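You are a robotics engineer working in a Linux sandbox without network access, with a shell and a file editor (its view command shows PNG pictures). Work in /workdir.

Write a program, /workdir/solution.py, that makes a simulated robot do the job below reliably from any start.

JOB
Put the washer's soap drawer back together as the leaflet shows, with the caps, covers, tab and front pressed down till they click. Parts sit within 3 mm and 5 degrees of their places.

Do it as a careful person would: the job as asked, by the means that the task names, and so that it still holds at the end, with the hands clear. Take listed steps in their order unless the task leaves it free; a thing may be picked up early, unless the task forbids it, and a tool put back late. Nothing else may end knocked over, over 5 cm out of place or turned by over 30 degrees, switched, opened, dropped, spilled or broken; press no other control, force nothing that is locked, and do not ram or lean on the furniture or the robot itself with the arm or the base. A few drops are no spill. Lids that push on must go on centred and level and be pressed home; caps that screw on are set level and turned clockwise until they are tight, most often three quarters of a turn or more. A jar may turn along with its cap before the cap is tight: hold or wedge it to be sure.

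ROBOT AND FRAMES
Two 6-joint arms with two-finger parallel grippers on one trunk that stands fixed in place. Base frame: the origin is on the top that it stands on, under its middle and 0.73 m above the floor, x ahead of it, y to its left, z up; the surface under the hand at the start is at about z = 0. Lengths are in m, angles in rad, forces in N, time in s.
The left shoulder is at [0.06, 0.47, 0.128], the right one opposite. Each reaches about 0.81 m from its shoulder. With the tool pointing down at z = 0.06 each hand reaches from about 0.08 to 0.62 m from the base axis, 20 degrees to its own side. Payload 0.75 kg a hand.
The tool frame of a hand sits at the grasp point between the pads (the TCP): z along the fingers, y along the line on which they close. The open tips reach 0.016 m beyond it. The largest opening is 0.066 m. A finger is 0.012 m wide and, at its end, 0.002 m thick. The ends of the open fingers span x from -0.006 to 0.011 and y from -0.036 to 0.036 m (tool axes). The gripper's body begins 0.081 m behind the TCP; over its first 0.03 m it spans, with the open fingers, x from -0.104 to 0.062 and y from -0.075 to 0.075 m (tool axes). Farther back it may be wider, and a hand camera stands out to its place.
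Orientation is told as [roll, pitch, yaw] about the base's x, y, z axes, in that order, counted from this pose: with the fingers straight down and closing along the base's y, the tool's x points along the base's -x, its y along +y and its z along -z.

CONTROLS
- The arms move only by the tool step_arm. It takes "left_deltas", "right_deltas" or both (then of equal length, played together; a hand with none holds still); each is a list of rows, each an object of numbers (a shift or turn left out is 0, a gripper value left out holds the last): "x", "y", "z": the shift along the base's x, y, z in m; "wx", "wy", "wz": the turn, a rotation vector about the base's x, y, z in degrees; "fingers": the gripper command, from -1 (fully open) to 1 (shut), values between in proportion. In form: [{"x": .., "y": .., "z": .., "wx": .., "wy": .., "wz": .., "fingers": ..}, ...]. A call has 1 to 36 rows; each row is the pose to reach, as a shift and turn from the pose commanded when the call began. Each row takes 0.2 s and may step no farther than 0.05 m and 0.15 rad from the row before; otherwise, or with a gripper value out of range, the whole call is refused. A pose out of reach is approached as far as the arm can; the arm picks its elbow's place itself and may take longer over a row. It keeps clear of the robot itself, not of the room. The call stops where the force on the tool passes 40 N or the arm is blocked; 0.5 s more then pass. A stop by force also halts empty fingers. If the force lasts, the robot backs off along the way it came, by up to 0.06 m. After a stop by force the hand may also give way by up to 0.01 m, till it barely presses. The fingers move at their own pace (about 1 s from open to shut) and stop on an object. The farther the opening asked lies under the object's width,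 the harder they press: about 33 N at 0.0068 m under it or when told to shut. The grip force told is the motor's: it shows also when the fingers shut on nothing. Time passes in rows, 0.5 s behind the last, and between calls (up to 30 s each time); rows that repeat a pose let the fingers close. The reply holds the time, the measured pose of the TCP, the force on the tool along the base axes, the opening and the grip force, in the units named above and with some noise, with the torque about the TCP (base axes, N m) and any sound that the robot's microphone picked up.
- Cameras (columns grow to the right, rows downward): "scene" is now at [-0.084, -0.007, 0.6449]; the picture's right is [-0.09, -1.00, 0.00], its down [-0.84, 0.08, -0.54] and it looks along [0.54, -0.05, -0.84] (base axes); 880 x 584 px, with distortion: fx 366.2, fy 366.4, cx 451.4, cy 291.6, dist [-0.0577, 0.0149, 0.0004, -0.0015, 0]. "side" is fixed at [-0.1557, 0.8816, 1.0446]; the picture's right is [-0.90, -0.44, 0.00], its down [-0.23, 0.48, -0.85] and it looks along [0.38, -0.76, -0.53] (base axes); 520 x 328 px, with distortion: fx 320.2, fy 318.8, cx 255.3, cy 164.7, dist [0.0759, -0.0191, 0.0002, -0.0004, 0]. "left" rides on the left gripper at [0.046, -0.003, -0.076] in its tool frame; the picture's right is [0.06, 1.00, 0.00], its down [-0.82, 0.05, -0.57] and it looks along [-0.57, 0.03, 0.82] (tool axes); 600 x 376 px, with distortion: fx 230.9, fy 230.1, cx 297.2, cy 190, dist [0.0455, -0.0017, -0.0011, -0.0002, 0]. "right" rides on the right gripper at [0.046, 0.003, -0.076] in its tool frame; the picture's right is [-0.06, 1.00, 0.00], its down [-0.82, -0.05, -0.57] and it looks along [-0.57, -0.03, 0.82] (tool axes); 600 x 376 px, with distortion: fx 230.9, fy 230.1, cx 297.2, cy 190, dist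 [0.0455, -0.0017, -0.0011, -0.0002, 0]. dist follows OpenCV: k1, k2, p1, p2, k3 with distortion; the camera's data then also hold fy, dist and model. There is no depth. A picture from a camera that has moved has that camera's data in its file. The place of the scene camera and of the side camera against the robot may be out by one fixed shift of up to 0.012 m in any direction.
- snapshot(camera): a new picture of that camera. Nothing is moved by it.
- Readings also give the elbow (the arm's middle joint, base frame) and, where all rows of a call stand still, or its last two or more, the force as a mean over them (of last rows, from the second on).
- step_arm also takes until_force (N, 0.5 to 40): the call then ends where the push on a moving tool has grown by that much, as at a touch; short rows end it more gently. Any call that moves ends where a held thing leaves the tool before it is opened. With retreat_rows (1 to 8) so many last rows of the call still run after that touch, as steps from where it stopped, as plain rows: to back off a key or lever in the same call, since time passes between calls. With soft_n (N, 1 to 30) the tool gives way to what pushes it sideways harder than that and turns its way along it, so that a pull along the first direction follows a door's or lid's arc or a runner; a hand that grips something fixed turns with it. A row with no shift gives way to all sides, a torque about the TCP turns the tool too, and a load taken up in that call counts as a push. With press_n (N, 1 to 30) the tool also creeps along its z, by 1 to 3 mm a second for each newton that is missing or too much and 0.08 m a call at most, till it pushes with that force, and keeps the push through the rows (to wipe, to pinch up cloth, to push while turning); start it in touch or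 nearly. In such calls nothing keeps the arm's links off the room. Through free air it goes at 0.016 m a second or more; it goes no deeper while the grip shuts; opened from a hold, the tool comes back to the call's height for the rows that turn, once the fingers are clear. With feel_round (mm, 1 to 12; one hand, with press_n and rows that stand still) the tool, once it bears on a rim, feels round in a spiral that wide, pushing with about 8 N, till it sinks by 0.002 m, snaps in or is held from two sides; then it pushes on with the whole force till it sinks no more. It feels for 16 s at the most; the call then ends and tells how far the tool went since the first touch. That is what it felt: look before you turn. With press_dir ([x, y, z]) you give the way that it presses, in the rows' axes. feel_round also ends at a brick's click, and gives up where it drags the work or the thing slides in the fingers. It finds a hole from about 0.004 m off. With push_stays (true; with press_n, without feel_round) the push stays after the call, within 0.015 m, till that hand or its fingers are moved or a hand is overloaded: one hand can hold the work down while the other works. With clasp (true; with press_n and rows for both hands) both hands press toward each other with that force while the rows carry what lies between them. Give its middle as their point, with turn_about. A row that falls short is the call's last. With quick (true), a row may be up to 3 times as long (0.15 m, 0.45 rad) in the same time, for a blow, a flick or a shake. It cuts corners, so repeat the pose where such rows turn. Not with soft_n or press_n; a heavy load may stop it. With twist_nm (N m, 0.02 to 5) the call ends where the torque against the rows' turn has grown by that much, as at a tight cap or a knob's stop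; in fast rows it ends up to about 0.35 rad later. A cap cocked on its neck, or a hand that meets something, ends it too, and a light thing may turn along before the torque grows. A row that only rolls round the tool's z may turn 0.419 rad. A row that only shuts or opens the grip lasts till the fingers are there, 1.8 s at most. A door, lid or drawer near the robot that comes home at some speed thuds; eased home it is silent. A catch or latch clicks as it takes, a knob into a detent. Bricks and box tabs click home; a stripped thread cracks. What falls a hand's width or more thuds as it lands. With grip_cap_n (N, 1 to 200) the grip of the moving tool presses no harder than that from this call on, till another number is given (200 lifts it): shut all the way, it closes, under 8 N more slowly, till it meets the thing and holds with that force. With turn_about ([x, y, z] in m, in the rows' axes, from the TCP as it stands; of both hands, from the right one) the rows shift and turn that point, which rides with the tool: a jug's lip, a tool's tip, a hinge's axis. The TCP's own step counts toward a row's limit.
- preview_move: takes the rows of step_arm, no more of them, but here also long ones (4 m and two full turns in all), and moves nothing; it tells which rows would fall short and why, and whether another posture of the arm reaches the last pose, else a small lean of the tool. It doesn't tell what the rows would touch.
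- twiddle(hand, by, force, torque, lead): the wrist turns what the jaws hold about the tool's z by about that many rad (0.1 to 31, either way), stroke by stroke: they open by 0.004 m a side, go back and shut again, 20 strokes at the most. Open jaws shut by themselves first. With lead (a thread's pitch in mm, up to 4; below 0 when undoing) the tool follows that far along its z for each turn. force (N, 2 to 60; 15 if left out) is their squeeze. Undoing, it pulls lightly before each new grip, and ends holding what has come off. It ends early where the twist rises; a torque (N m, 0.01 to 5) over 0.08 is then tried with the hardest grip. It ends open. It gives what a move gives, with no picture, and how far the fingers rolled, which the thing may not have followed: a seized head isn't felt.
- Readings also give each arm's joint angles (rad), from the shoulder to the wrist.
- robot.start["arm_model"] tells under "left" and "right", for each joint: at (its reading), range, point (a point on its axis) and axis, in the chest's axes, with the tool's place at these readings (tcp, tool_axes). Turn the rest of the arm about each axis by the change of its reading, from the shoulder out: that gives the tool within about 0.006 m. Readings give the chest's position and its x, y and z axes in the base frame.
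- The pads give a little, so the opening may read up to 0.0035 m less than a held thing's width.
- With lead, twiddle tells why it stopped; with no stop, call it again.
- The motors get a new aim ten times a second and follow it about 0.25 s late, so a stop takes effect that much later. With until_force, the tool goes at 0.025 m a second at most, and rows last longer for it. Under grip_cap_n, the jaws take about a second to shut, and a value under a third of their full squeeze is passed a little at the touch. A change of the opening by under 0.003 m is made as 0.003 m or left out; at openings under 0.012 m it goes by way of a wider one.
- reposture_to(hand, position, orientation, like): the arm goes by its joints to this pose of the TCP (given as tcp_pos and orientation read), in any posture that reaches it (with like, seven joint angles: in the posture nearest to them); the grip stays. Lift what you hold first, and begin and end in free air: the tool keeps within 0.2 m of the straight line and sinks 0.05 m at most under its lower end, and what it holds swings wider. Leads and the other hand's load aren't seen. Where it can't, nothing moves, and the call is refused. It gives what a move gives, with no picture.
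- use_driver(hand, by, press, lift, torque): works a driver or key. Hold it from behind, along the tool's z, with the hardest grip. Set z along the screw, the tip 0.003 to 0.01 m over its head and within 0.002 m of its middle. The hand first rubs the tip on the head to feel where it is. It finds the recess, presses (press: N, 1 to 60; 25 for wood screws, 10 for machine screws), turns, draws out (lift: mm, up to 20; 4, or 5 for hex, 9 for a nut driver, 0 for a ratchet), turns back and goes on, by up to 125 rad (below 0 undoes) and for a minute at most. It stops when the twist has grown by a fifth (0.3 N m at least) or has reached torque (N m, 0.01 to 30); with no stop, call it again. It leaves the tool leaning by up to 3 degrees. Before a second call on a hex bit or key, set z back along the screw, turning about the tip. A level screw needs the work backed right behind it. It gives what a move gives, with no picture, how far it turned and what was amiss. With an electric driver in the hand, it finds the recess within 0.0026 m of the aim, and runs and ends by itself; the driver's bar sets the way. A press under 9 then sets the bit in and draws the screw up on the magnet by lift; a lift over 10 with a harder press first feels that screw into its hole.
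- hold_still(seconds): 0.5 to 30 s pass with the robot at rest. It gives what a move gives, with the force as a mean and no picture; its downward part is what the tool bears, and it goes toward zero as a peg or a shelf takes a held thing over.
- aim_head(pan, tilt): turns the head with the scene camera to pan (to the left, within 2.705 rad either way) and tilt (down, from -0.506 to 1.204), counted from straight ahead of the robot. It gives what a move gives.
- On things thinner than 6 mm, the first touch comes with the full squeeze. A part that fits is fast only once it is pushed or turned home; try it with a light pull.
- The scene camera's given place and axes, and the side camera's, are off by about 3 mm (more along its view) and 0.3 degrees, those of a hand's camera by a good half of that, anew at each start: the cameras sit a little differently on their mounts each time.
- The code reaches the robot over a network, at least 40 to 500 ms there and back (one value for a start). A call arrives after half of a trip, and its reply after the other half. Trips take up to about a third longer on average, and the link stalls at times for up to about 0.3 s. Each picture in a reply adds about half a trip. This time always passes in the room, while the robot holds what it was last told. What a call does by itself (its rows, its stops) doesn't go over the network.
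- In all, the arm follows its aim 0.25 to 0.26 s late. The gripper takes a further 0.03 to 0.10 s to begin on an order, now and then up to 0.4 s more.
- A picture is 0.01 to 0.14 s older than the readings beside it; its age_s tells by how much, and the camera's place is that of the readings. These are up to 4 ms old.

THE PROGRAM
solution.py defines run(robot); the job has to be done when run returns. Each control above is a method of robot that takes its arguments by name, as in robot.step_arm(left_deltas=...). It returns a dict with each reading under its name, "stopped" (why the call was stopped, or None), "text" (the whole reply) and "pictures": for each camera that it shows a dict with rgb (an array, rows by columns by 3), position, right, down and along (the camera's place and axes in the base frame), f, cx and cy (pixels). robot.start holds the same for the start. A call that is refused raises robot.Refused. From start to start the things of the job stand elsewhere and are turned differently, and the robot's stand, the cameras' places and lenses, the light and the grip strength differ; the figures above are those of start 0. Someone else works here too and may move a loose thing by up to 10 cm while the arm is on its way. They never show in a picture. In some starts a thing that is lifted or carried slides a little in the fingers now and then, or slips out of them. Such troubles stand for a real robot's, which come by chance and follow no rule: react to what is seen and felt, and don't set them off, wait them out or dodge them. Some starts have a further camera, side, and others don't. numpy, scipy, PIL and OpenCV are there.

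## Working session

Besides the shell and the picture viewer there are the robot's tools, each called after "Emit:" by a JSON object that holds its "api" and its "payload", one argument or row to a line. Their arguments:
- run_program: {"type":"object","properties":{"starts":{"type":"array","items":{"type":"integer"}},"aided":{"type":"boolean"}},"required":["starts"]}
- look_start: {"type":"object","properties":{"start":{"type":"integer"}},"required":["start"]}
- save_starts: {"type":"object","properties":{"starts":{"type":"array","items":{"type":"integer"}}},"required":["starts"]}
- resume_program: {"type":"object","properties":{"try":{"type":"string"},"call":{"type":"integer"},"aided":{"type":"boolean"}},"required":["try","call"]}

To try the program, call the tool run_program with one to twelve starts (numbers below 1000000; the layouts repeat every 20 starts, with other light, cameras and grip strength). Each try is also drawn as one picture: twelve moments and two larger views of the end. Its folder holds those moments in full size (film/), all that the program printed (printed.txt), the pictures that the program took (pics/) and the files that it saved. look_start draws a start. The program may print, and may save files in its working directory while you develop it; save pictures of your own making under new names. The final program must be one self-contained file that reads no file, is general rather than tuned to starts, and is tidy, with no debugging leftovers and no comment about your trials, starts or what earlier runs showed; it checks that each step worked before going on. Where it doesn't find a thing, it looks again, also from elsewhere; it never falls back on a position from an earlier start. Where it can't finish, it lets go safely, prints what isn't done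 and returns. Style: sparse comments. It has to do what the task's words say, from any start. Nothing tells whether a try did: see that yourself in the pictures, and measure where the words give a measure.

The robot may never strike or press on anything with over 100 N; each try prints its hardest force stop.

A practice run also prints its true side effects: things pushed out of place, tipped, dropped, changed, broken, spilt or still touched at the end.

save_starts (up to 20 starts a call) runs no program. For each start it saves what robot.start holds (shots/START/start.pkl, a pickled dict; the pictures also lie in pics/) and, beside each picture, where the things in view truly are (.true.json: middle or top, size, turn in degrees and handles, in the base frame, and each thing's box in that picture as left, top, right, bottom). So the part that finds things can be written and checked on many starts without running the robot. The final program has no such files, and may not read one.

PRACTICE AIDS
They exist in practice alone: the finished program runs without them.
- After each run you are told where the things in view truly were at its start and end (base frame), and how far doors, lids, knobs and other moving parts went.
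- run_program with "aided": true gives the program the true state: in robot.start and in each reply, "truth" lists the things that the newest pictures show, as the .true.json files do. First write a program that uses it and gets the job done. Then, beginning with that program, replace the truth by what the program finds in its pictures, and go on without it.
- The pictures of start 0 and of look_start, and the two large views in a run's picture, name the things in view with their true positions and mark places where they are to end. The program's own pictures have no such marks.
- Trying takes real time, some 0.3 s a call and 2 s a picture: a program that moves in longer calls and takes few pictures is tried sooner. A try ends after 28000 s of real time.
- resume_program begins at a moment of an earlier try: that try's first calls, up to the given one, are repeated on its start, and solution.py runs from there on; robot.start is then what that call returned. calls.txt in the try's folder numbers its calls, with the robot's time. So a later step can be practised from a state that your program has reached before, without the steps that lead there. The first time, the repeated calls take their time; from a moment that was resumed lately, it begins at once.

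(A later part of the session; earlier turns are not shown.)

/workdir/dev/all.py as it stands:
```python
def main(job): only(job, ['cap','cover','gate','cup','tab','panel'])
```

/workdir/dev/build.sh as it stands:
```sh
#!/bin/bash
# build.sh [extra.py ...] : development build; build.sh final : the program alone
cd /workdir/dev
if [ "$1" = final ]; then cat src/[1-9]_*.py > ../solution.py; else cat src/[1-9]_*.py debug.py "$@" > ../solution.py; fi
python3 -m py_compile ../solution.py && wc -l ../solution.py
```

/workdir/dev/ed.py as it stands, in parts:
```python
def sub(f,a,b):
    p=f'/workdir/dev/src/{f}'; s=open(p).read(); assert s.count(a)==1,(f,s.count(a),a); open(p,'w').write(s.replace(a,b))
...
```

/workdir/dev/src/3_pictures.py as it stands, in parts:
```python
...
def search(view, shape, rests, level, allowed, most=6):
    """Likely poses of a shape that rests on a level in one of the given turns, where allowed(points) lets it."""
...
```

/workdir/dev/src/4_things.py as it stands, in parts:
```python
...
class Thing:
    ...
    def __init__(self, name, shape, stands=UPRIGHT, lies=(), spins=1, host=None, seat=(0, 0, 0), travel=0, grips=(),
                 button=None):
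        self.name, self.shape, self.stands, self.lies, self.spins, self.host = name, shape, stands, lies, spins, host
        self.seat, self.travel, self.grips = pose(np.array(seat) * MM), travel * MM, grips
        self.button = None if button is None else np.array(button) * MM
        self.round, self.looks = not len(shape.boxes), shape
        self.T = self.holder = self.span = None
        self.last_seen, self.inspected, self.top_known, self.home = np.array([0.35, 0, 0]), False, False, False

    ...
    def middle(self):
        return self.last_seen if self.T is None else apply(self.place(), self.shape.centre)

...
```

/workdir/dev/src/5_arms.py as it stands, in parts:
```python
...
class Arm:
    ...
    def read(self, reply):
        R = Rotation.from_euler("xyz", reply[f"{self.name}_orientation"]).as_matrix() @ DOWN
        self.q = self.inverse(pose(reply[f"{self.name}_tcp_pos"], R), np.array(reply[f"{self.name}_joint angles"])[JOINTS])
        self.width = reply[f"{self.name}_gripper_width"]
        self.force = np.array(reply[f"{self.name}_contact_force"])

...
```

```bash
cd /workdir; cat dev/src/6_*.py dev/src/7_*.py
```

```text
# ---------------------------------------------------------------- the filter

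SWAY = variances(0.35, 0.1)
GOOD, FAIR = 0.68, 0.52  # the share of its edges that a thing must show; a grey one in its known place


def doubt(thing, T, shift, angle, pivot=None):
    """Covariance of a thing at pose T that may be off by so many mm and degrees."""
    cov = spread(T, apply(T, thing.shape.centre) if pivot is None else pivot, shift, angle)
    if thing.round:
        cov[5], cov[:, 5] = 0, 0
    return cov + variances(0.001, 0.001)


def sliding(thing):
    """How a held thing can slide between the fingers."""
    return doubt(thing, thing.T, (3, 0.1, 3), (0.2 if thing.holder.grip.square else 12, 8, 0.2), PAD)


class Head:
    name = "scene"

    def __init__(self):
        self.errors, self.span, self.balance, self.given, self.view = np.zeros(6), None, None, None, None

    def camera(self):
        return self.given @ twist(self.errors)


class World:
    """A Kalman filter over the errors of the arms and cameras and the poses of all things."""

    def __init__(self, robot):
        self.robot, self.head = robot, Head()
        self.arms = [Arm(robot, "left", 1), Arm(robot, "right", -1)]
        self.tub, self.leaflet, self.parts = make_things()
        self.things = [self.tub, self.leaflet] + self.parts
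        arm = block_diag(np.diag([0.025, 0.02, 0.02, 0.05, 0.05, 0.06]) ** 2, variances(1.5, 0.2), SWAY)
        blocks = [arm, arm, variances(7, 0.35)] + [np.eye(6)] * len(self.things)
        self.P, first = block_diag(*blocks), 0
        for item, block in zip(self.arms + [self.head] + self.things, blocks):
            item.span, first = slice(first, first + len(block)), first + len(block)

    def other(self, arm):
        return self.arms[arm is self.arms[0]]

    def around(self, thing):
        """The other things whose places are known, except those that sit in it."""
        return [t for t in self.things if t.T is not None and t is not thing and not (t.home and thing in (self.tub, t.host))]

    def screens(self, thing):
        return [(t.shape, t.place()) for t in self.around(thing)]

    def rows(self, item, first=0):
        return np.eye(len(self.P))[item.span][first:first + 6]

    def tool_rows(self, arm):
        """How the tool's pose, in its own axes, depends on the state."""
        T, J, _ = arm.forward(arm.q + arm.errors[:6])
        return block_diag(T[:3, :3].T, T[:3, :3].T) @ J @ self.rows(arm) + self.rows(arm, 12)

    def camera_rows(self, eye):
        if eye is self.head:
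            return self.rows(eye)
        return adjoint(inv(eye.mount)) @ self.tool_rows(eye) + self.rows(eye, 6)

    def pose_rows(self, item):
        if item in self.arms:
            return self.tool_rows(item)
        return self.rows(item) + (adjoint(inv(item.T)) @ self.pose_rows(item.holder) if item.holder else 0)

    def learn(self, H, S, miss, left=0):
        """Takes in a measurement that depends on the state by H; its covariance shrinks from S to left."""
        gain = np.linalg.solve(S, H @ self.P).T
        change = gain @ miss
        self.P -= gain @ (S - left) @ gain.T
        self.P = (self.P + self.P.T) / 2
        for item in self.arms + [self.head]:
            item.errors += change[item.span]
        for arm in self.arms:
            joints = slice(arm.span.start, arm.span.start + 6)
            self.P[joints, joints] += np.eye(6) * (0.05 * norm(change[joints])) ** 2
        for item in self.things:
            if item.T is not None:
                item.T = item.T @ twist(change[item.span])

    def loosen(self, thing, cov):
        self.P[thing.span, thing.span] += cov

    def reset(self, thing, T, shift, angle, holder=None):
        thing.T, thing.holder = T, holder
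        self.P[thing.span], self.P[:, thing.span] = 0, 0
        self.loosen(thing, doubt(thing, thing.place(), shift, angle))

    def rename(self, thing, T):
        """Swaps a thing's pose for T, which looks alike."""
        F, change = np.eye(len(self.P)), inv(thing.place()) @ T
        F[thing.span, thing.span] = adjoint(inv(change))
        self.P, thing.T = F @ self.P @ F.T, thing.T @ change

    def rebase(self, thing, holder):
        """Hands a thing's pose over to a holder, or back to the base frame."""
        T, rows = thing.place(), self.pose_rows(thing)
        if holder:
            T = inv(holder.place()) @ T
            rows = rows - adjoint(inv(T)) @ self.pose_rows(holder)
        F = np.eye(len(self.P))
        F[thing.span] = rows
        self.P, thing.T, thing.holder = F @ self.P @ F.T, T, holder
        for arm in self.arms:
            arm.held = next((t for t in self.parts if t.holder is arm), None)

    def clasp(self, thing, move):
        """Hands a thing over to the fingers, which centre it and set it square."""
        self.rebase(thing, move.arm)
        self.loosen(thing, doubt(thing, thing.T, (0.7, 2, 0.7), (4, 1.5, 4), PAD))
        move.arm.grip, held = move.grip, [1, 3, 5] if move.grip.square else [5]
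        miss = -twist_of(pose(-PAD) @ thing.T @ inv(move.hold) @ pose(PAD))
        H = (adjoint(pose(-PAD) @ thing.T) @ self.rows(thing))[held]
        self.learn(H, H @ self.P @ H.T + variances(0.3, (0.5, 0, 0.3))[held][:, held], miss[held])

    def forget(self, thing):
        if thing.T is not None:
            self.rebase(thing, None)
            thing.last_seen, thing.T = thing.middle(), None
        thing.inspected = False

    def accept(self, thing):
        """Notes that a part is home, where it hides some of its hosts."""
        thing.home, host, at = True, thing.host, thing.seat[:3, 3]
        self.rebase(thing, host)
        while host:
            host.looks = host.looks.with_solid(thing.shape, at)
            host, at = host.host, at + host.seat[:3, 3]

    def snap(self, eye):
        picture = self.robot.snapshot(camera=eye.name)["pictures"][eye.name]
        if eye is self.head:
            eye.given = camera_pose(picture)
        else:
            eye.q = eye.inverse(camera_pose(picture) @ inv(eye.mount), eye.q)
        for arm in self.arms:
            keep, sway = np.exp(-norm(arm.q - arm.seen_at) / 0.6), slice(arm.span.stop - 6, arm.span.stop)
            arm.errors[12:] *= keep
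            self.P[sway] *= keep
            self.P[:, sway] *= keep
            self.P[sway, sway] += (1 - keep ** 2) * SWAY
            arm.seen_at = arm.q
        view = eye.view = View(picture, eye.camera(), 1.0 if eye.balance is None else eye.balance)
        for arm in self.arms:
            for solid in hand_solids(arm.width)[:4 if arm is eye else None]:
                view.cover(apply(arm.tool(), solid))
        return view

    def balance(self, eye, view):
        """Takes a camera's colour cast from the tub's grey."""
        inside = np.random.default_rng(0).uniform((-0.1, -0.09, 0.058), (0.11, 0.09, 0.058), (600, 3))
        uv = view.pixels(apply(self.tub.T, inside))
        colours = view.image[view.index(uv[view.sees(uv)])]
        colours = colours[(colours.max(1) < 245) & (colours.min(1) > 50)]
        if len(colours) > 100:
            eye.balance = np.median(colours.mean(1, keepdims=True) / colours, axis=0)

    def track(self, eye, thing):
        """Fits a thing where it should be in the last picture, or near there if it has shifted, and learns from that."""
        view, T, others = eye.view, thing.place(), self.screens(thing)
        view.T = eye.camera()
        C = inv(view.T) @ T
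        H = self.pose_rows(thing) - adjoint(inv(C)) @ self.camera_rows(eye)
        blur = 0.0008 * norm(apply(C, thing.shape.centre))
        S = H @ self.P @ H.T + doubt(thing, T, blur / MM, 2 * blur / max(thing.shape.size) / DEG)
        found, least = fit(view, thing.looks, T, S, others), 150 if thing is self.tub else 15
        if thing.holder is None or thing.holder in self.arms:
            jump = sliding(thing) if thing.holder else doubt(thing, T, (5, 5, 1), (1, 1, 4))
            wide = fit(view, thing.looks, T, S + jump, others)
            if wide.support > 1.1 * found.support + (1 if thing.shape.hue else 4) and wide.share > GOOD and wide.count > least:
                found, S = wide, S + jump
                self.loosen(thing, jump)
        if found.share < (GOOD if thing.shape.hue else FAIR) or found.count <= least:
            return False
        self.learn(H, S, twist_of(inv(T) @ found.T), found.cov)
        view.T = eye.camera()
        if thing is self.tub and eye.balance is None:
            self.balance(eye, view)
        return True

    def look(self, eye, things):
        """Takes a picture and gives those of the things that it shows."""
        self.snap(eye)
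        return [thing for thing in things if thing.T is not None and self.track(eye, thing)]

    def rate(self, eye, thing, T, tilt):
        """Fits a thing near a guess; the head's last picture has a say in what a hand's camera sees."""
        others = self.screens(thing)
        found = fit(eye.view, thing.looks, T, doubt(thing, T, 4, (tilt, tilt, 5)), others)
        if eye is not self.head and found.share > FAIR:
            second = fit(self.head.view, thing.looks, found.T, doubt(thing, found.T, 4, 1), others)
            if second.count > 25:
                found.share = (found.share + second.share) / 2
        found.score = max(found.score, 0) * found.share ** 4
        return found

    def find(self, eye, thing, within=9):
        """Searches the last picture for a thing, however it lies, within a distance of its last place."""
        for each in (eye, self.head):
            each.view.T = each.camera()
        near, shape = thing.middle(), thing.looks
        rivals = [t for t in self.around(thing) if not shape.hue or shape.hue == t.shape.hue or t is self.leaflet]

        def vacant(P, margin):
            ok = np.ones(len(P), bool)
            for rival in rivals:
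                Q = apply(inv(rival.place()), P) - rival.shape.centre
                if rival is self.leaflet:
                    Q[:, 0] = np.minimum(Q[:, 0], 0)
                ok &= (abs(Q) - rival.shape.size / 2).max(1) > margin
            return ok

        def on_table(P):
            return (abs(P[:, :2] - (0.38, 0)) < (0.34, 0.6)).all(1) & (norm((P - near)[:, :2]) < within) & vacant(P, 0.004)

        def over_tub(P):
            return on_table(P) & (abs(apply(inv(self.tub.T), P))[:, :2] < (0.13, 0.11)).all(1)

        def possible(T):
            points = apply(T, shape.points[::3])
            return on_table(apply(T, [shape.centre]))[0] and vacant(points, -0.006).mean() > 0.93 and points[:, 2].min() > -0.012

        rests = sorted([*thing.stands, *thing.lies], key=lambda R: -R[2, 2])
        rounds = [(rests[:1], 0.005, on_table), (rests[1:], 0.005, on_table)] + [(rests, 0.062, over_tub)] * bool(thing.host)
        best = Fit(None)
        if thing.host and thing.host.T is not None and norm((thing.goal()[:3, 3] - near)[:2]) < 0.06:
            found = self.rate(eye, thing, thing.goal(), 1)
            best = found if thing.is_seated(found.T) else best
        for n, (turns, level, where) in enumerate(rounds):
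            for T in search(eye.view, shape, turns, level, where):
                found = self.rate(eye, thing, T, 1.5 if n == 0 and T[2, 2] > 0.99 else 6)
                if found.score > best.score and possible(found.T):
                    best = found
            if best.share > 0.8 and (n or eye is self.head and best.share > 0.85 and not thing.round):
                break
        if best.share < GOOD:
            return False
        if thing is self.tub:
            foot = eye.view.on_plane(eye.view.pixels(apply(best.T, 0.05 * Z)), 0.05)[0] * (1, 1, 0)
            self.reset(thing, pose(foot, turn(yaw_of(best.T) * Z)), (20, 20, 0.3), (0.05, 0.05, 3))
        else:
            self.reset(thing, best.T, (8, 8, 4), (1, 1, 5) if best.T[2, 2] > 0.997 else (3, 3, 5))
        thing.inspected, thing.top_known = eye is not self.head, not thing.round
        self.track(eye, thing)
        return True

    def check_top(self, view, cap):
        """Tells a cap's shut end from its open one, if the view shows either well."""
        T, radius, height = cap.place(), cap.shape.rods[0, 2], cap.shape.rods[0, 4]
        eye, a = apply(inv(T), view.T[:3, 3]), np.linspace(0, 2 * np.pi, 24, endpoint=False)
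        end = height * Z * (eye[2] > height / 2)
        rings = np.array([0.15, 0.35, 0.72])[:, None, None] * radius * np.c_[np.cos(a), np.sin(a), 0 * a]
        uv = view.pixels(apply(T, end + rings))
        if abs(unit(eye - end)[2]) > 0.6 and view.sees(uv).all():
            shade = view.sample(uv).mean(2)
            hollow = shade[:2].mean() < 0.85 * np.median(shade[2])
            if hollow == end.any():
                self.rename(cap, T @ pose(height * Z, turn(np.pi * Y)))
            cap.top_known = True

    def clearance(self, P, *but):
        """The least distance of points from the things that stand about, if it is small."""
        least = 0.06
        for thing in self.things:
            if thing.T is not None and thing.holder not in self.arms and thing not in but:
                Q = apply(inv(thing.place()), P)
                Q = Q[(abs(Q - thing.shape.centre) - thing.shape.size / 2).max(1) < least]
                least = min(least, thing.shape.distance(Q).min()) if len(Q) else least
        return least

    def arm_gap(self, arm, T, other_T=None):
        other = self.other(arm)
        (a, ra), (b, rb) = arm.spheres(T), other.spheres(other.tool() if other_T is None else other_T)
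        return (norm(a[:, None] - b) - ra[:, None] - rb).min()


# ---------------------------------------------------------------- plans

SPARE = [(0.17, -0.015), (0.17, -0.09), (0.17, 0.06), (0.15, -0.16), (0.15, 0.13), (0.13, -0.23), (0.13, 0.2)]


def ways_to_hold(thing):
    """The thing's poses in the tool's frame, with their grips and costs."""
    ways = []
    for grip, side, tilt in itertools.product(thing.grips, (1, -1)[thing.round:], range(-176, 180, 8)):
        y = side * grip.axis
        z = turn(tilt * DEG * y) @ unit(y * y[2] - Z)
        R = np.c_[np.cross(y, z), y, z]
        for shallow in (0, 0.003)[:1 + grip.square]:
            tool = backed(pose(grip.point - R @ PAD, R), shallow)
            if thing.shape.distance(apply(tool, np.vstack(hand_solids(grip.width + 0.005)))).min() > 0.001:
                ways.append((inv(tool), grip, grip.cost + shallow / 0.002))
    return ways


class Move:
    """An arm takes a thing at pose start, holds it at pose hold in its tool frame, and brings it to goal."""

    def __init__(self, arm, hold, grip, start, goal, seats):
        self.arm, self.hold, self.grip, self.start, self.goal, self.seats = arm, hold, grip, start, goal, seats


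class Planner:
    def __init__(self, world):
        self.world, self.holds, self.misses = world, {}, []

    @staticmethod
    def strain(arm, T):
        """How awkward tool poses are."""
        (yaw, ahead), stretch = arm.heading(T), arm.stretch(T)
        cost = (lean(T) / (20 * DEG)) ** 2 + 0.4 * ((yaw - ahead) / (90 * DEG)) ** 2 + 0.4 * (stretch > 0.57)
        return np.where((lean(T) < 62 * DEG) & (0.22 < stretch) & (stretch < REACH) & (abs(yaw - ahead) < 2.8), cost, np.inf)

    def fits(self, arm, T, width, floor, rise, thing, margin=0.0015):
        """Whether the arm has room with its tool at T and on its way there, and can rise from there."""
        hand = np.vstack(hand_solids(width))
        if apply(T, hand)[:, 2].min() < floor + margin or arm.stretch(shifted(T, rise * Z)) > REACH:
            return False
        if any(self.world.clearance(apply(backed(T, back), hand), thing) < margin for back in (0, 0.015, 0.03)):
            return False
        return self.world.clearance(arm.links(T), thing) > LINK and arm.can_reach(T) and arm.can_reach(shifted(T, rise * Z))

    def spare_places(self, thing, R):
        """Free places for a thing turned by R on the table before the tub."""
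        for spot in SPARE:
            T = pose((*spot, 0) - R @ thing.shape.centre, R)
            T = shifted(T, -thing.lowest(T) * Z)
            P = apply(T, thing.shape.points[::3])
            if self.world.clearance(P, thing) > 0.02 and norm(P[:, :2]).min() > 0.085:
                yield T

    def plan(self, thing):
        """The first of the easiest moves that bring a thing to its seat, if need be by way of rests on the table."""
        arms, held = self.world.arms, thing.holder
        if thing not in self.holds:
            self.holds[thing] = ways_to_hold(thing)
        holds = ([(thing.T, held.grip, 0)] if held else []) + self.holds[thing]
        turns = [turn(yaw * DEG * Z) @ R for R in thing.stands for yaw in range(0, 45 if thing.round and R[2, 2] > 0.9 else 360, 45)]
        rests = [T for R in turns for T in itertools.islice(self.spare_places(thing, R), 2)]
        stances = np.array([thing.spun(T) for T in [thing.place()] + rests + [thing.goal()]])
        tools = stances[:, None] @ np.array([inv(hold[0]) for hold in holds])[:, None]
        cost = np.stack([self.strain(arm, tools) for arm in arms], 1)  # by stance, arm, hold and spin
        checked, last = np.zeros(cost.shape, bool), len(stances) - 1
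        for miss in self.misses:
            cost[0] += 3 * (abs(tools[0] - miss) * (1, 1, 1, 15) < 0.3).all((-2, -1))
        if held:
            cost[0], checked[0] = np.inf, True
            cost[0, arms.index(held), 0, 0] = 0
        ends = np.arange(last + 1) == last if thing.top_known else np.r_[False, stances[1:-1, 0, 2, 2] > 0.9, False]

        def holds_up(n, a, h, s):
            if not checked[n, a, h, s]:
                T, checked[n, a, h, s] = stances[n, s], True
                rise = max(thing.travel + 0.012, 0.08 - T[2, 3]) if n == last else 0.04
                margin = 0.0015 if holds[h][1].square and not (held and h == 0) else -0.001
                if not self.fits(arms[a], tools[n, h, s], holds[h][1].opening, thing.lowest(T), rise, thing, margin):
                    cost[n, a, h, s] = np.inf
            return np.isfinite(cost[n, a, h, s])

        while True:
            path = cheapest_path(cost, np.array([hold[2] for hold in holds]) + 1.5, ends)
            if not path:
                raise Trouble(f"no hand can bring the {thing.name} from where it is to its place")
            if all([holds_up(*grasp) for grasp in path]):
                (_, a, h, s), (n, _, _, t) = path[:2]
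                return Move(arms[a], *holds[h][:2], stances[0, s], stances[n, t], n == last)

    def viewpoints(self, arm, point, distances, cost):
        """Tool poses from which the hand's camera looks at a point, best first; cost rates yaw, tilt and distance."""
        options = itertools.product(np.arange(-180, 180, 15) * DEG, np.arange(0, 50, 12) * DEG, distances)
        for yaw, tilt, distance in sorted(options, key=lambda option: cost(*option)):
            T = pointing((0, 0, 0), yaw, tilt)
            T = shifted(T, point - apply(T, arm.mount[:3, 3] + distance * turn(-19 * DEG * Y) @ Z))
            if arm.stretch(T) < 0.575 and apply(T, HAND)[:, 2].min() > 0.06 and self.room(arm, T, HAND) > 0.025:
                if arm.can_reach(T):
                    yield T

    def over(self, arm, point, distance, yaw=0.0, tilt=0.0):
        return next(self.viewpoints(arm, point, distance + np.array([0, 0.03, 0.06, 0.1]),
                                    lambda y, t, d: 1 - np.cos(y - yaw) + 3 * (t - tilt) ** 2 + 6 * d), None)

    def beside(self, arm, point, worker_poses):
        """The way to a view across that of the working hand."""
        across = self.world.other(arm).heading(worker_poses[0])[0]
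        views = self.viewpoints(arm, point, (0.15, 0.175, 0.2, 0.23, 0.27),
                                lambda y, t, d: 2 * np.cos(y - across) ** 2 + 4 * (t - 0.6) ** 2 + 12 * d)
        views = (T for T in views if all(self.world.arm_gap(arm, T, other) > 0.022 for other in worker_poses))
        return next(filter(None, (self.route(arm, T, OPEN) for T in itertools.islice(views, 25))), None)

    def fingertip(self, thing):
        """The arm and tool pose that put shut fingers on a part's button from above."""
        options = []
        for arm, yaw, tilt in itertools.product(self.world.arms, range(-180, 180, 15), (0, 8, 16, 24)):
            T = pointing((0, 0, 0), yaw * DEG, tilt * DEG)
            T = shifted(T, apply(thing.place(), thing.button) - apply(T, TIP))
            options.append((self.strain(arm, T) + tilt / 8, len(options), arm, T))
        for _, _, arm, T in sorted(options):
            if self.fits(arm, shifted(T, 0.003 * Z), 0, 0, 0.025, thing):
                return arm, T
        raise Trouble("no hand has room to press")

    def room(self, arm, T, load):
        """How far the arm and the points load of its tool keep from all things, and above the mats."""
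        P = apply(T, load)
        return min(self.world.clearance(P), P[:, 2].min() - 0.018, self.world.clearance(arm.links(T)) - LINK + 0.015)

    def route(self, arm, B, width):
        """Poses that lead to B, rising as far as is needed to clear all things; None if there is no such way."""
        A, load = arm.tool(), np.vstack(hand_solids(width))
        if arm.held:
            load = np.vstack([load, apply(arm.held.T, arm.held.shape.points[::5])])
        gap = min(0.015, self.world.arm_gap(arm, A) - 0.005)
        low, high = sorted((A[2, 3], B[2, 3]))
        least = 0.125 if not arm.held and norm(A[:2, 3] - B[:2, 3]) > 0.06 else 0
        for top in np.r_[max(low, least), np.arange(max(high, least), 0.36, 0.015)]:
            up, over = (shifted(T, max(top - T[2, 3], 0) * Z) for T in (A, B))
            n = int(norm(A[:3, 3] - B[:3, 3]) / 0.012 + abs(arm.heading(A)[0] - arm.heading(B)[0]) / 0.12) + 3
            if all(self.room(arm, T, load) > 0.012 for T in arm.between(up, over, np.linspace(0, 1, n))):
                legs = [(P, Q) for P, Q in ((A, up), (up, over), (over, B)) if abs(P - Q).max() > 1e-6]
                poses = [T for P, Q in legs for T in arm.line(P, Q, 0.025 if Q is B and P[2, 3] > B[2, 3] else 0.04)]
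                return poses + [B] * (not poses) if all(self.world.arm_gap(arm, T) > gap for T in poses) else None


def cheapest_path(cost, hold_cost, ends):
    """The grasps (stance, arm, hold, spin), taking and leaving in turn, that lead from stance 0 to one of the ends."""
    least, to_go = cost.min(3), np.where(ends, 0, np.inf)
    for _ in range(5):
        arriving = least + to_go[:, None, None]
        arriving[0] = np.inf
        leaving = 0.5 * least + hold_cost + arriving.min(0)
        to_go = np.where(ends, 0, leaving.min((1, 2)))
    path, here = [], 0
    while np.isfinite(to_go[0]) and not ends[here]:
        a, h = np.unravel_index(leaving[here].argmin(), leaving[here].shape)
        there = arriving[:, a, h].argmin()
        path += [(n, a, h, cost[n, a, h].argmin()) for n in (here, there)]
        here = there
    return path
```

```bash
cd /workdir; cat dev/src/8_*.py; cat dev/debug.py
```

```text
# ---------------------------------------------------------------- the job

class Job:
    def __init__(self, robot):
        self.robot, self.world = robot, World(robot)
        self.planner, self.arms, self.tub = Planner(self.world), self.world.arms, self.world.tub
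        self.mishaps, self.gaze = (Trouble, robot.Refused), None

    def travel(self, arm, T, width=None):
        other, span = self.world.other(arm), max(width or 0, arm.width)
        poses = self.planner.route(arm, T, span)
        if not poses and not other.held and T is not arm.rest:
            self.park(other)
            poses = self.planner.route(arm, T, span)
        if not poses:
            raise Trouble(f"the {arm.name} hand finds no way")
        arm.follow(poses, width)

    def park(self, *arms):
        away = [arm for arm in arms if norm(arm.tool()[:3, 3] - arm.rest[:3, 3]) > 0.03]
        for arm in sorted(away, key=lambda a: not self.planner.route(a, a.rest, a.width)):
            self.travel(arm, arm.rest)

    def gazes(self):
        for gaze in ((-0.1, 0.95), (0.35, 1.05), (-0.55, 1.05)):
            if gaze != self.gaze:
                self.gaze = gaze
                self.robot.aim_head(pan=gaze[0], tilt=gaze[1])
            yield self.world.snap(self.world.head)

    def overview(self):
        """Looks from the head where the tub and the loose things are now."""
        world, head = self.world, self.world.head
        self.park(*self.arms)
        if not any(self.tub.T is not None and world.track(head, self.tub) or world.find(head, self.tub) for _ in self.gazes()):
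            raise Trouble("the tub is not in sight")
        loose = sorted((t for t in world.things[1:] if not t.holder), key=lambda t: (t is not world.leaflet, not t.shape.hue))
        lost = [t for t in loose if t.T is None or not world.track(head, t)]
        for thing in lost:
            world.forget(thing)
        for thing in lost:
            world.find(head, thing)

    def survey(self):
        """Finds all things, then learns each arm's errors from views of the tub."""
        for arm in self.arms:
            arm.move(arm.rest, OPEN)
        self.overview()
        for arm in self.arms:
            for yaw, tilt in ((50, 12), (0, 12), (85, 36)):
                T = self.planner.over(arm, apply(self.tub.T, (-0.03, 0, 0.05)), 0.2, -arm.side * yaw * DEG, tilt * DEG)
                if T is not None:
                    self.travel(arm, T)
                    if not self.world.look(arm, [self.tub]):
                        self.overview()
            self.park(arm)

    def inspect(self, thing, spot, yaw=0, farther=0.0):
        """Searches for a thing with a hand's camera above a spot."""
        world, distance = self.world, 0.135 + 0.4 * max(thing.shape.size) + farther
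        for arm in sorted(self.arms, key=lambda a: norm(spot - a.shoulder)):
            T = self.planner.over(arm, spot, distance, arm.side * yaw * DEG)
            if T is not None:
                self.travel(arm, T, OPEN)
                world.look(arm, [self.tub])
                world.forget(thing)
                thing.last_seen = spot
                return world.find(arm, thing, distance)
        return False

    def locate(self, thing):
        """Finds how a thing lies: where the head sees it, else with the hands all over the table."""
        world = self.world
        for _ in range(2):
            self.overview()
            if any(self.inspect(thing, thing.middle(), yaw) for yaw in (0, -80)):
                return
        self.park(*self.arms)
        if any(world.find(world.head, thing) and self.inspect(thing, thing.middle()) for _ in self.gazes()):
            return
        for x, y in itertools.product((0.42, 0.2), (-0.1, -0.35, 0.15)):
            if self.inspect(thing, np.array([x, y, 0]), 0, 0.08) and self.inspect(thing, thing.middle()):
                return
        raise Trouble(f"the {thing.name} is not in sight")

    def approach(self, thing):
        """Plans a move and brings its hand before the thing, until the hand's camera bears the plan out."""
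        world = self.world
        for _ in range(4):
            move = self.planner.plan(thing)
            arm, before, settled = move.arm, backed(move.start @ inv(move.hold), 0.055), thing.top_known
            world.rename(thing, move.start)
            self.travel(arm, arm.between(before, before, [1])[0], OPEN)
            if not world.look(arm, [thing]):
                break
            if not settled:
                world.check_top(arm.view, thing)
            if thing.is_near(thing.place(), move.start, 12, 10) and settled == thing.top_known:
                world.rename(thing, thing.spun_like(thing.place(), move.start))
                return move
        raise Trouble(f"the {thing.name} is not where it was seen")

    def pick(self, thing, move):
        world, arm = self.world, move.arm
        before = backed(thing.place() @ inv(move.hold), 0.024)
        self.planner.misses.append(thing.place() @ inv(move.hold))
        arm.move(before, move.grip.opening, 0.02)
        arm.settle(before, 0.0015)
        if not world.look(arm, [thing]):
            raise Trouble(f"the {thing.name} is gone")
        grasp = thing.place() @ inv(move.hold)
        if norm(backed(grasp, 0.024)[:3, 3] - arm.tool()[:3, 3]) > 0.003:
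            arm.settle(backed(grasp, 0.024), 0.0015)
        arm.slide(apply(grasp, PAD) - apply(arm.tool(), PAD))
        arm.check_free()
        arm.settle(grasp, 0.0014)
        arm.set_fingers(0)
        if not -0.0045 < arm.width - move.grip.width < 0.003:
            raise Trouble(f"the hand missed the {thing.name}")
        self.planner.misses.pop()
        world.clasp(thing, move)
        arm.slipped = arm.clicked = False
        arm.slide(0.04 * Z)

    def check_hold(self, thing):
        """Looks how a thing sits in the fingers, as it may have slid."""
        arm = thing.holder
        if arm.slipped or arm.width < 0.005:
            raise Trouble(f"the {thing.name} has slipped out")
        self.world.snap(arm)
        for _ in range(3):
            if self.world.track(arm, thing):
                return True
            self.world.loosen(thing, 1.5 * sliding(thing))
        return False

    def let_go(self, thing):
        arm = thing.holder
        self.world.rebase(thing, None)
        self.world.loosen(thing, doubt(thing, thing.T, 1, 2))
        arm.ease()
        arm.set_fingers(min(arm.width + 0.012, OPEN))
        arm.draw_back(-0.045 * arm.tool()[:3, 2])

    def set_down(self, thing, goal):
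        world, arm = self.world, thing.holder
        self.travel(arm, shifted(goal @ inv(thing.T), 0.03 * Z))
        self.check_hold(thing)
        arm.move(shifted(goal @ inv(thing.T), 0.01 * Z), step=0.015)
        arm.lower(thing.lowest(thing.place()) + 0.01, 4)
        self.let_go(thing)
        T = pose(thing.T[:3, 3], righting(thing.T[:3, :3] @ goal[2, :3], Z) @ thing.T[:3, :3])
        world.reset(thing, shifted(T, -thing.lowest(T) * Z), (2, 2, 0.3), (0.3, 0.3, 3))

    def put_away(self, thing):
        """Lays a thing on the table just as it is held."""
        self.set_down(thing, next(self.planner.spare_places(thing, thing.place()[:3, :3]), thing.place()))
        self.world.forget(thing)

    def line_up(self, thing, move):
        """Looks at a held part and the tub with both hands' cameras."""
        world, arm = self.world, move.arm
        world.loosen(self.tub, doubt(self.tub, self.tub.T, (0.2, 0.2, 0), (0, 0, 0.1)))
        things = list(dict.fromkeys([self.tub, thing.host, thing]))
        seen = [t for eye in (world.other(arm), arm) for t in world.look(eye, things)]
        if self.tub not in seen:
            self.back_off()
            self.overview()
            raise Trouble("the tub had been moved")
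        if thing not in seen or not thing.is_near(thing.T, move.hold, 4, 7):
            raise Trouble(f"the {thing.name} has slid in the fingers")

    def insert(self, thing, move):
        """Lines a held part up over its seat, lowers it and presses it home."""
        world, arm, watcher = self.world, move.arm, self.world.other(move.arm)
        spin = thing.spun_like(np.eye(4), inv(thing.goal()) @ move.goal)

        def tool_at(height):
            return thing.goal() @ pose(height * Z) @ spin @ inv(thing.T)

        def height():
            return (inv(thing.goal()) @ thing.place())[2, 3]

        near, foot, down = thing.travel + 0.007, thing.T[:3, 3], unit(0.1 * self.tub.T[:3, 0] - Z)
        self.travel(arm, tool_at(max(near + 0.005, 0.07 - thing.goal()[2, 3])))
        way = self.planner.beside(watcher, apply(thing.goal(), (near + 0.01) * Z), (arm.tool(), tool_at(0)))
        if way:
            watcher.follow(way, OPEN)
        self.line_up(thing, move)
        for _ in range(3):
            aim = tool_at(near)
            arm.settle(aim, 0.0012, foot, down)
            self.line_up(thing, move)
            if norm(apply(aim, foot) - apply(tool_at(near), foot)) < 0.0015:
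                break
        arm.settle(tool_at(thing.travel + 0.003), 0.0005, foot, down)
        arm.clicked = False
        arm.lower(height() + 0.005, 7)
        if thing.button is not None and height() < 0.5 * thing.travel:
            arm.lower(height() - 0.002, 12)
        if abs(height()) > 0.004 and not arm.clicked:
            raise Trouble(f"the {thing.name} did not go in")
        if thing.button is not None:
            arm.press(33)
        self.let_go(thing)
        world.reset(thing, thing.seat @ spin, (0.7, 0.7, 0.4), (0.3, 0.3, 0.8), thing.host)
        if thing.button is None:
            seen = [t for eye in (watcher, arm) for t in world.look(eye, [self.tub, thing])]
            self.confirm(thing, thing in seen and thing.is_seated(thing.place()))
        else:
            self.confirm(thing, arm.clicked or self.press(thing))

    def press(self, thing):
        """Presses a part down with shut fingers, and tells whether it clicked."""
        arm, T = self.planner.fingertip(thing)
        self.travel(arm, shifted(T, 0.02 * Z), 0)
        arm.settle(shifted(T, 0.005 * Z), 0.001, TIP, -Z)
        arm.clicked = False
        arm.lower(0.012, 7)
        arm.press(35)
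        arm.draw_back(0.04 * Z)
        return arm.clicked

    def confirm(self, thing, home):
        if not home:
            raise Trouble(f"the {thing.name} does not sit right")
        self.world.accept(thing)

    def back_off(self):
        """Frees the hands after a mishap."""
        for arm in self.arms:
            if arm.held and (arm.slipped or arm.width < 0.005):
                self.world.forget(arm.held)
            T, hand = arm.tool(), np.vstack(hand_solids(arm.width))
            if arm.held:
                arm.draw_back(max(0.085 - arm.held.lowest(arm.held.place()), 0.005) * Z)
            elif self.planner.room(arm, T, hand) < 0.012:
                if arm.width > 0.003:
                    arm.set_fingers(min(arm.width + 0.006, OPEN))
                arm.draw_back(-0.05 * T[:3, 2])

    def carry(self, thing):
        """Takes a held thing one move nearer to its place."""
        if not self.check_hold(thing):
            return self.put_away(thing)
        try:
            move = self.planner.plan(thing)
        except Trouble:
            return self.put_away(thing)
        if move.seats:
            self.insert(thing, move)
        else:
            self.set_down(thing, move.goal)

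    def fit_part(self, thing):
        """Works on a part until it is home, finding it anew after each mishap."""
        self.planner.misses, pressed = [], False
        failure = Trouble(f"the {thing.name} could not be brought to its place")
        for _ in range(14):
            try:
                if thing.holder not in self.arms:
                    if not thing.inspected:
                        self.locate(thing)
                    if thing.is_seated(thing.place()) and not pressed:
                        pressed = True
                        return self.confirm(thing, thing.button is None or self.press(thing))
                    self.pick(thing, self.approach(thing))
                self.carry(thing)
                if thing.home:
                    return
            except self.mishaps as mishap:
                failure = mishap
                self.back_off()
                if thing.holder not in self.arms:
                    self.world.forget(thing)
        raise failure

    def finish(self):
        """Lets go of everything and takes the hands clear."""
        for _ in range(3):
            try:
                for arm in self.arms:
                    if arm.held:
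                        self.put_away(arm.held)
                return self.park(*self.arms)
            except self.mishaps:
                self.back_off()

    def run(self):
        try:
            self.survey()
            for thing in self.world.parts:
                self.fit_part(thing)
        except self.mishaps as mishap:
            print(f"Stopped: {mishap}.")
        self.finish()
        undone = [thing.name for thing in self.world.parts if not thing.home]
        print(f"Not fitted: {', '.join(undone)}." if undone else "The soap drawer is together.")


def run(robot):
    Job(robot).run()

# ======================================================== development only
import pickle, time, traceback, sys
np.set_printoptions(precision=1, suppress=True, linewidth=220)
LOG = dict(calls=[], views=[])
CFG = {}
class Recorder:
    def __init__(s, robot): s.robot, s.start, s.Refused, s.truth, s.t = robot, robot.start, robot.Refused, {}, 0; s.note(robot.start)
    def note(s, r):
        s.t = r.get('t', s.t)
        if r.get('truth') and r.get('pictures'): s.truth = r['truth']
    def __getattr__(s, name):
        def call(**kw):
            r = getattr(s.robot, name)(**kw); s.note(r)
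            LOG['calls'].append((name, kw, {k: ({c: {a: b for a, b in p.items() if a != 'rgb'} for c, p in v.items()} if k == 'pictures' else v) for k, v in r.items()}))
            extra = [l for l in r['text'].split('\n') if name != 'snapshot' and not l.startswith(('left_', 'right_', 'chest', 'head', 't:', 'stops so', 'truth')) and 'joints allow' not in l]
            if extra: say('  ROBOT', extra)
            return r
        return call
DBG = []
def say(*a):
    DBG.append(' '.join(map(str, (f'[{len(LOG["calls"])} {REC.t:.0f}s]', *a))))
    if CFG.get('replay'): print(DBG[-1])
    else: open('debug.txt', 'a').write(DBG[-1] + '\n')
KEY = {'tub': 'tub', 'leaflet': 'leaflet', 'liquid': 'cup', 'release': 'tab', 'front': 'panel', 'short': 'short', 'right': 'gate', 'left': 'gate'}
def truth_err(w, thing):
    tub = [t for t in REC.truth if 'tub' in t['name']]
    c = [t for t in REC.truth if KEY.get(thing.name.split()[0], 'long' if 'cap' in thing.name else thing.name) in t['name']]
    if not c: return ''
    e = min((thing.middle() - t['centre'] for t in c), key=norm)
    return f'err {e * 1000}'
def rel(thing):
    if thing.host is None or thing.host.T is None or thing.T is None: return ''
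    D = inv(thing.goal()) @ thing.place(); D = min(thing.spun(D), key=lambda T: norm(turn_of(T)))
    return f'seat {D[:3,3]*1000} {turn_of(D)/DEG}' if norm(D[:2, 3]) < 0.02 else f'at {thing.middle()*1000} up {thing.place()[2,2]:.2f} yaw {yaw_of(thing.place())/DEG:.0f}'
def wrap(cls, name, after=None, before=None):
    f = getattr(cls, name)
    def g(*a, **k):
        if before: before(*a, **k)
        r = f(*a, **k)
        if after: after(r, *a, **k)
        return r
    setattr(cls, name, g)
_fit = fit; FITS = []
def fit(*a, **k):
    r = _fit(*a, **k); FITS.append(r); return r
def after_track(r, w, eye, thing):
    view = eye.view
    a, b = FITS[0], FITS[-1]
    sd = np.sqrt(np.diag(w.P)[thing.span])
    say(' ', 'track', eye.name, thing.name, 'ok' if r else 'FAIL', f'{a.count}/{a.share:.2f}/{a.support:.0f} {b.count}/{b.share:.2f}/{b.support:.0f}', 'JUMP' if b.support > 1.1 * a.support + (1 if thing.shape.hue else 4) and b.share > GOOD else '', rel(thing) if thing.host else thing.middle() * 1000, truth_err(w, thing))
    LOG['views'].append(dict(call=SNAP[0], cam=eye.name, T=view.T.copy(), thing=thing.name, ok=r, places={t.name: t.place() for t in w.things if t.T is not None}, hands=[(a.name, a.tool(), a.width) for a in w.arms], balance=eye.balance))
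SNAP = [0]
def after_snap(r, w, eye): SNAP[0] = len(LOG['calls'])
wrap(World, 'track', after_track, lambda *a: FITS.clear()); wrap(World, 'snap', after_snap)
wrap(World, 'find', lambda r, w, eye, thing, within=None: say('  find', 'ok' if r else 'FAILED', eye.name, thing.name, *[f'{f.count}/{f.share:.2f}/{f.score:.0f}/{f.T[2,2]:.1f}' for f in sorted(RATES, key=lambda f: -f.score)[:4]], f'cpu {time.process_time():.0f}'), lambda *a: RATES.clear())
RATES = []; wrap(World, 'rate', lambda r, *a: RATES.append(r))
def after_plan(m, p, thing):
    a, b = m.start @ inv(m.hold), m.goal @ inv(m.hold)
    say('PLAN', thing.name, m.arm.name, 'seat' if m.seats else 'table', 'held' if thing.holder else '', f'cost {lean(b)/DEG:.0f} pick yaw {m.arm.heading(a)[0]/DEG:.0f} lean {lean(a)/DEG:.0f}; goal yaw {m.arm.heading(b)[0]/DEG:.0f} lean {lean(b)/DEG:.0f} cpu {time.process_time():.0f}')
wrap(Planner, 'plan', after_plan)
def state(arm): return f'F {arm.force} w {arm.width*1000:.1f} ' + (rel(arm.held) if arm.held else f'tcp {arm.tool()[:3,3]*1000}')
def after_follow(r, arm, poses, width=None):
    T = arm.tool(); e = T[:3, 3] - poses[-1][:3, 3]
    say('    move', arm.name, len(poses), 'miss', e * 1000, f'{norm(turn_of(inv(T) @ poses[-1]))/DEG:.1f}deg', state(arm))
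wrap(Arm, 'follow', after_follow)
N0 = [0]
def mark(*a, **k): N0[0] = len(LOG['calls'])
wrap(Arm, 'settle', lambda r, arm, T, tol, point=PAD, way=None: say('    settle', arm.name, len(LOG['calls']) - N0[0], 'miss', (apply(arm.tool(), point) - apply(T, point)) * 1000, f'{norm(turn_of(inv(arm.tool()) @ T))/DEG:.1f}deg', state(arm)), mark)
wrap(Arm, 'slide', lambda r, arm, d, step=0: say('    slide', arm.name, d * 1000, state(arm)))
wrap(Arm, 'set_fingers', lambda r, arm, w: say('    fingers', arm.name, f'{w*1000:.0f} -> {arm.width*1000:.1f}'))
for n in ('pick', 'set_down', 'insert', 'press', 'inspect', 'confirm', 'put_away'):
    if hasattr(Job, n): wrap(Job, n, before=lambda j, thing, *a, n=n, **k: say(n.upper(), thing.name))
wrap(Job, 'overview', before=lambda j: say('OVERVIEW'))
wrap(World, 'accept', lambda r, w, t: say('HOME', t.name))
wrap(World, 'check_top', lambda r, w, v, t: say('NOTE top', t.top_known, f'{t.place()[2,2]:.1f}'))
wrap(Arm, 'press', lambda r, arm, most: say('    press', arm.name, len(LOG['calls']) - N0[0], [np.array(c[2][arm.name + '_contact_force']) for c in LOG['calls'][-3:-1] if c[0] == 'step_arm'], state(arm)), mark)
wrap(Trouble, '__init__', lambda r, s, *a: 'could not be brought' in a[0] or say('TROUBLE', *a))
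def main(job): job.run()
def only(job, names):
    job.survey()
    for thing in job.world.parts:
        if any(n in thing.name for n in names):
            try: job.fit_part(thing)
            except job.mishaps:
                say('GAVE UP', thing.name); print('GAVE UP', thing.name); job.finish()
    job.finish()
def run(robot):
    global REC, JOB
    REC = Recorder(robot); LOG['start'] = robot.start
    try:
        JOB = Job(REC); main(JOB)
    except Exception: say(traceback.format_exc()); print(traceback.format_exc()[-300:])
    finally:
        say('END cpu', time.process_time())
        if not CFG.get('replay'): pickle.dump(LOG, open('log.pkl', 'wb'))
```

```bash
cd /workdir/dev; cat t28.py; cat lib.py; cat ed.py; cat sumry.py
```

```text
# replay find on logged views:  RUN head_call [hand_call] thing...
import time,cProfile,pstats
exec(open('/workdir/dev/lib.py').read())
def world(R,call):
    class F: start=R.L['start']
    w=World(F); v=R.view(call); w.head.view=v; w.head.given=v.T; w.head.balance=1; w.P[w.head.span,w.head.span]*=.05
    for t in w.things:
        if t.name in v.places: w.reset(t,v.places[t.name],1,1)
    return w
_rate=World.rate; RATES=[]
def rate(*a): r=_rate(*a); RATES.append(r); return r
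World.rate=rate
def hand(w,R,call):
    v=R.view(call); a=[a for a in w.arms if a.name==v.cam][0]; a.view=v; a.camera=lambda: v.T; a.balance=1; w.P[a.span,a.span]*=.001; return a
def tryfind(w,eye,name,within=9):
    t=[t for t in w.things if name in t.name][0]; old=t.middle(); w.forget(t); RATES.clear(); c=time.process_time(); ok=w.find(eye,t,within)
    print(f'  {eye.name} {t.name} {ok} moved {norm(t.middle()-old)*1000:.0f}',f'up {t.T[2,2]:.2f} seated {t.is_seated(t.T)}' if ok else '',*[f'{f.count}/{f.share:.2f}/{f.score:.0f}/{f.T[2,2]:.1f}' for f in sorted(RATES,key=lambda f:-f.score)[:5]],f'cpu {time.process_time()-c:.1f}',flush=True)
    return t
if __name__=='__main__' and len(sys.argv)==1:
  for run,h,c,name in (('013_start2',522,524,'panel'),('013_start2',537,539,'panel'),('013_start8',513,515,'panel'),('013_start8',519,521,'panel'),('013_start2',152,154,'softener cover'),('013_start4',437,439,'panel'),('013_start7',452,454,'panel')):
    R=Run(run); w=world(R,h); print(run,h)
    if 'panel' in name: w.forget([t for t in w.parts if 'cup' in t.name][0])
    tryfind(w,w.head,name); tryfind(w,hand(w,R,c),name,.2)
  tryfind(w,w.head,'leaflet')
# load current program + helpers to replay logged views
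import sys,pickle,glob,json,os
exec(''.join(open(f).read() for f in sorted(glob.glob('/workdir/dev/src/[1-9]_*.py'))))
from PIL import Image
np.set_printoptions(precision=2,suppress=True,linewidth=200)
def things():
    tub,leaf,steps=make_things()[:3]
    return {t.name:t for t in [tub,leaf]+list(steps)}
class Run:
    def __init__(s,name):
        s.dir='/workdir/runs/'+name; s.L=pickle.load(open(s.dir+'/log.pkl','rb')); s.calls=s.L['calls']
        files=sorted((f for f in glob.glob(s.dir+'/pics/*.png') if not os.path.basename(f).startswith('000')),key=lambda f:int(os.path.basename(f).split('_')[0]))
        s.pic={}; k=0
        for i,c in enumerate(s.calls):
            for cam in c[2].get('pictures') or {}:
                assert cam in files[k],(i,cam,files[k]); s.pic[i+1]=(files[k],c[2]['pictures'][cam],cam); k+=1
    def rec(s,call): return [v for v in s.L['views'] if v['call']==call][-1]
    def view(s,call):
        f,p,cam=s.pic[call]; r=s.rec(call); rgb=np.array(Image.open(f).convert('RGB'))
        v=View(dict(p,rgb=rgb),r['T'],1.0 if r['balance'] is None else r['balance']); v.rgb=rgb; v.cam=cam
        for name,T,w in r['hands']:
            for solid in hand_solids(w)[:4 if name==cam else None]: v.cover(apply(T,solid))
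        v.places=r['places']; return v
def overlay(v,items,focus=None,size=420,margin=0.35,dots=True,others=()):
    """items: (shape,T); crop round focus points"""
    uv=v.pixels(focus if focus is not None else apply(items[0][1],items[0][0].points)); lo,hi=uv.min(0),uv.max(0); c=(lo+hi)/2; h=max(hi-lo)*(0.5+margin); k=size/(2*h)
    M=np.array([[k,0,-k*(c[0]-h)],[0,k,-k*(c[1]-h)]]); im=cv2.warpAffine(v.rgb[...,::-1].copy(),M,(size,size),flags=cv2.INTER_CUBIC)
    for shape,T in items if dots else ():
        uv,n,o,t,J=trace(v,shape,T,[i for i in list(items)+list(others) if i[1] is not T])
        if not len(uv): continue
        at,w=edge_candidates(v,shape,uv,n,o,t,3); hit=((abs(at)<1)&(w>0.1)).any(1)
        for p,g in zip(uv@M[:,:2].T+M[:,2],hit): cv2.circle(im,(int(p[0]*16),int(p[1]*16)),18,(0,255,0) if g else (0,0,255),-1,cv2.LINE_AA,4)
    return im if v.cam=='scene' else cv2.rotate(im,cv2.ROTATE_180)
def sheet(ims,cols,path,labels=None):
    for im,l in zip(ims,labels or ()): cv2.putText(im,str(l),(5,18),0,0.55,(0,0,255),2)
    ims=ims+[ims[0]*0]*(-len(ims)%cols)
    cv2.imwrite('/workdir/v/'+path,np.vstack([np.hstack(ims[i:i+cols]) for i in range(0,len(ims),cols)]))
def sub(f,a,b):
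    p=f'/workdir/dev/src/{f}'; s=open(p).read(); assert s.count(a)==1,(f,s.count(a),a); open(p,'w').write(s.replace(a,b))
def span(f,a,b,new):
    """replace from the start of a up to (not including) b"""
    p=f'/workdir/dev/src/{f}'; s=open(p).read(); assert s.count(a)==1,(f,s.count(a),a); i=s.index(a); j=s.index(b,i+1); open(p,'w').write(s[:i]+new+s[j:])
# compact summary of debug logs: sumry.py RUN [starts]
import sys,re,glob
run=sys.argv[1]
for d in sorted(glob.glob(f'/workdir/runs/{run}_start*'),key=lambda s:int(s.split('start')[-1])):
    if len(sys.argv)>2 and d.split('start')[-1] not in sys.argv[2].split(','): continue
    out=[];last=None
    try: L=open(d+'/debug.txt').read().split('\n')
    except: continue
    for l in L:
        m=re.match(r'\[(\d+) (\d+)s\] +(.*)',l)
        if not m: continue
        n,t,s=m.groups()
        if s.startswith('PLAN'):
            p=re.match(r'PLAN (.*) (left|right) (seat|table) (?:held)? cost (\S+)',s)
            if 'held' not in s: continue
            s=f"{p[1].replace('long cap ','').replace(' ','_')}:{p[2][0].upper()}{p[3][0]}"+(f'({p[4]})' if float(p[4])>12 else '')
        elif s.startswith('ROBOT'):
            if 'hardest' in s and 'leant' not in s: continue
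            s=s[7:-1].replace('heard: ','').replace("'",'').replace('the commanded pose is now the measured one','').replace('out of reach, approached as far as the arm can','OOR')[:75]
        elif s.startswith(('TROUBLE','GAVE','PUT_AWAY','PRESS','END','Traceback','NOTE')): s=s.replace('TROUBLE','!')[:60]
        elif 'FAILED' in s: s='nofind:'+s.split()[2]
        else: continue
        key=re.sub(r'[\d.]+','',s)[:30]
        if key==last and not s.startswith(('(','snap')): out[-1]+='*'
        else: out.append(f'{n}:{s}')
        last=key
    print('==',d.split('/')[-1],t+'s',' | '.join(out))
```

```bash
cd /workdir/dev; cat > /tmp/e.py <<'EOF'
exec(open('ed.py').read())
sub('4_things.py',"self.T = self.holder = self.span = None","self.T = self.former = self.holder = self.span = None")
sub('6_world.py',"thing.last_seen, thing.T = thing.middle(), None","thing.last_seen, thing.former, thing.T = thing.middle(), thing.T, None")
sub('6_world.py',"""            for T in search(eye.view, shape, turns, level, where):
""","""            for T in search(eye.view, shape, turns, level, where) + [thing.former] * (n == 0 and thing.former is not None):
""")
EOF
python3 /tmp/e.py; time python3 t28.py
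```

```text
013_start2 522
  scene front panel True moved 2 up 1.00 seated False 278/0.96/55/1.0 278/0.94/52/1.0 278/0.95/52/1.0 278/0.93/50/1.0 129/0.67/5/1.0 cpu 3.9
  right front panel True moved 2 up 1.00 seated False 267/0.87/29/1.0 266/0.87/29/1.0 334/0.60/8/0.9 297/0.54/5/0.9 301/0.51/4/0.9 cpu 12.8
013_start2 537
  scene front panel True moved 1 up 1.00 seated False 278/0.94/52/1.0 278/0.94/51/1.0 278/0.95/51/1.0 278/0.94/51/1.0 127/0.68/5/1.0 cpu 4.0
  right front panel True moved 2 up 1.00 seated False 261/0.86/28/1.0 261/0.86/27/1.0 302/0.52/4/0.9 317/0.51/4/0.9 322/0.50/3/0.9 cpu 13.4
013_start8 513
  scene front panel True moved 2 up 0.20 seated False 301/0.81/32/0.3 308/0.77/26/0.2 392/0.67/16/-1.0 379/0.66/15/1.0 249/0.75/15/-1.0 cpu 39.1
  right front panel False moved 0  211/0.65/4/0.3 316/0.51/3/-1.0 357/0.48/3/-1.0 314/0.50/2/0.9 301/0.48/2/1.0 cpu 14.8
013_start8 519
  scene front panel True moved 6 up 0.77 seated False 362/0.79/32/0.8 308/0.78/27/0.2 392/0.66/15/-1.0 388/0.66/14/-1.0 385/0.64/13/1.0 cpu 39.9
  right front panel True moved 85 up 0.17 seated False 240/0.71/10/0.2 258/0.54/4/0.9 271/0.52/3/0.9 87/0.57/2/0.9 226/0.46/2/0.9 cpu 15.9
013_start2 152
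  scene softener cover True moved 3 up 1.00 seated False 314/0.98/45/1.0 314/0.98/45/1.0 314/0.98/45/1.0 315/0.95/41/1.0 315/0.87/26/1.0 cpu 0.6
  left softener cover True moved 5 up 1.00 seated False 191/0.99/39/1.0 191/0.99/39/1.0 191/0.99/38/1.0 191/0.99/37/1.0 191/0.99/36/1.0 cpu 2.7
013_start4 437
  scene front panel True moved 3 up 1.00 seated False 278/0.95/53/1.0 278/0.95/53/1.0 278/0.94/52/1.0 229/0.56/4/1.0 299/0.51/3/1.0 cpu 4.1
  right front panel True moved 2 up 1.00 seated False 252/0.83/21/1.0 298/0.54/4/0.9 298/0.54/4/0.9 297/0.48/3/0.9 298/0.46/2/0.9 cpu 12.9
013_start7 452
  scene front panel True moved 325 up 1.00 seated False 200/0.91/40/1.0 257/0.70/9/1.0 187/0.44/1/1.0 185/0.44/1/1.0 188/0.43/1/1.0 cpu 1.9
  right front panel False moved 0  91/0.29/0/0.9 33/0.27/0/0.9 117/0.20/0/0.4 58/0.21/0/0.5 96/0.18/0/0.5 cpu 5.9
  scene leaflet True moved 1 up 0.88 seated False 50/0.98/13/0.9 41/0.85/6/0.9 50/0.82/6/0.9 53/0.75/4/0.9 61/0.67/3/0.9 cpu 1.6
real	2m26.027s
user	2m54.982s
sys	0m0.559s
```

```bash
cd /workdir/dev; ./build.sh all.py
```

```text
1687 ../solution.py
```

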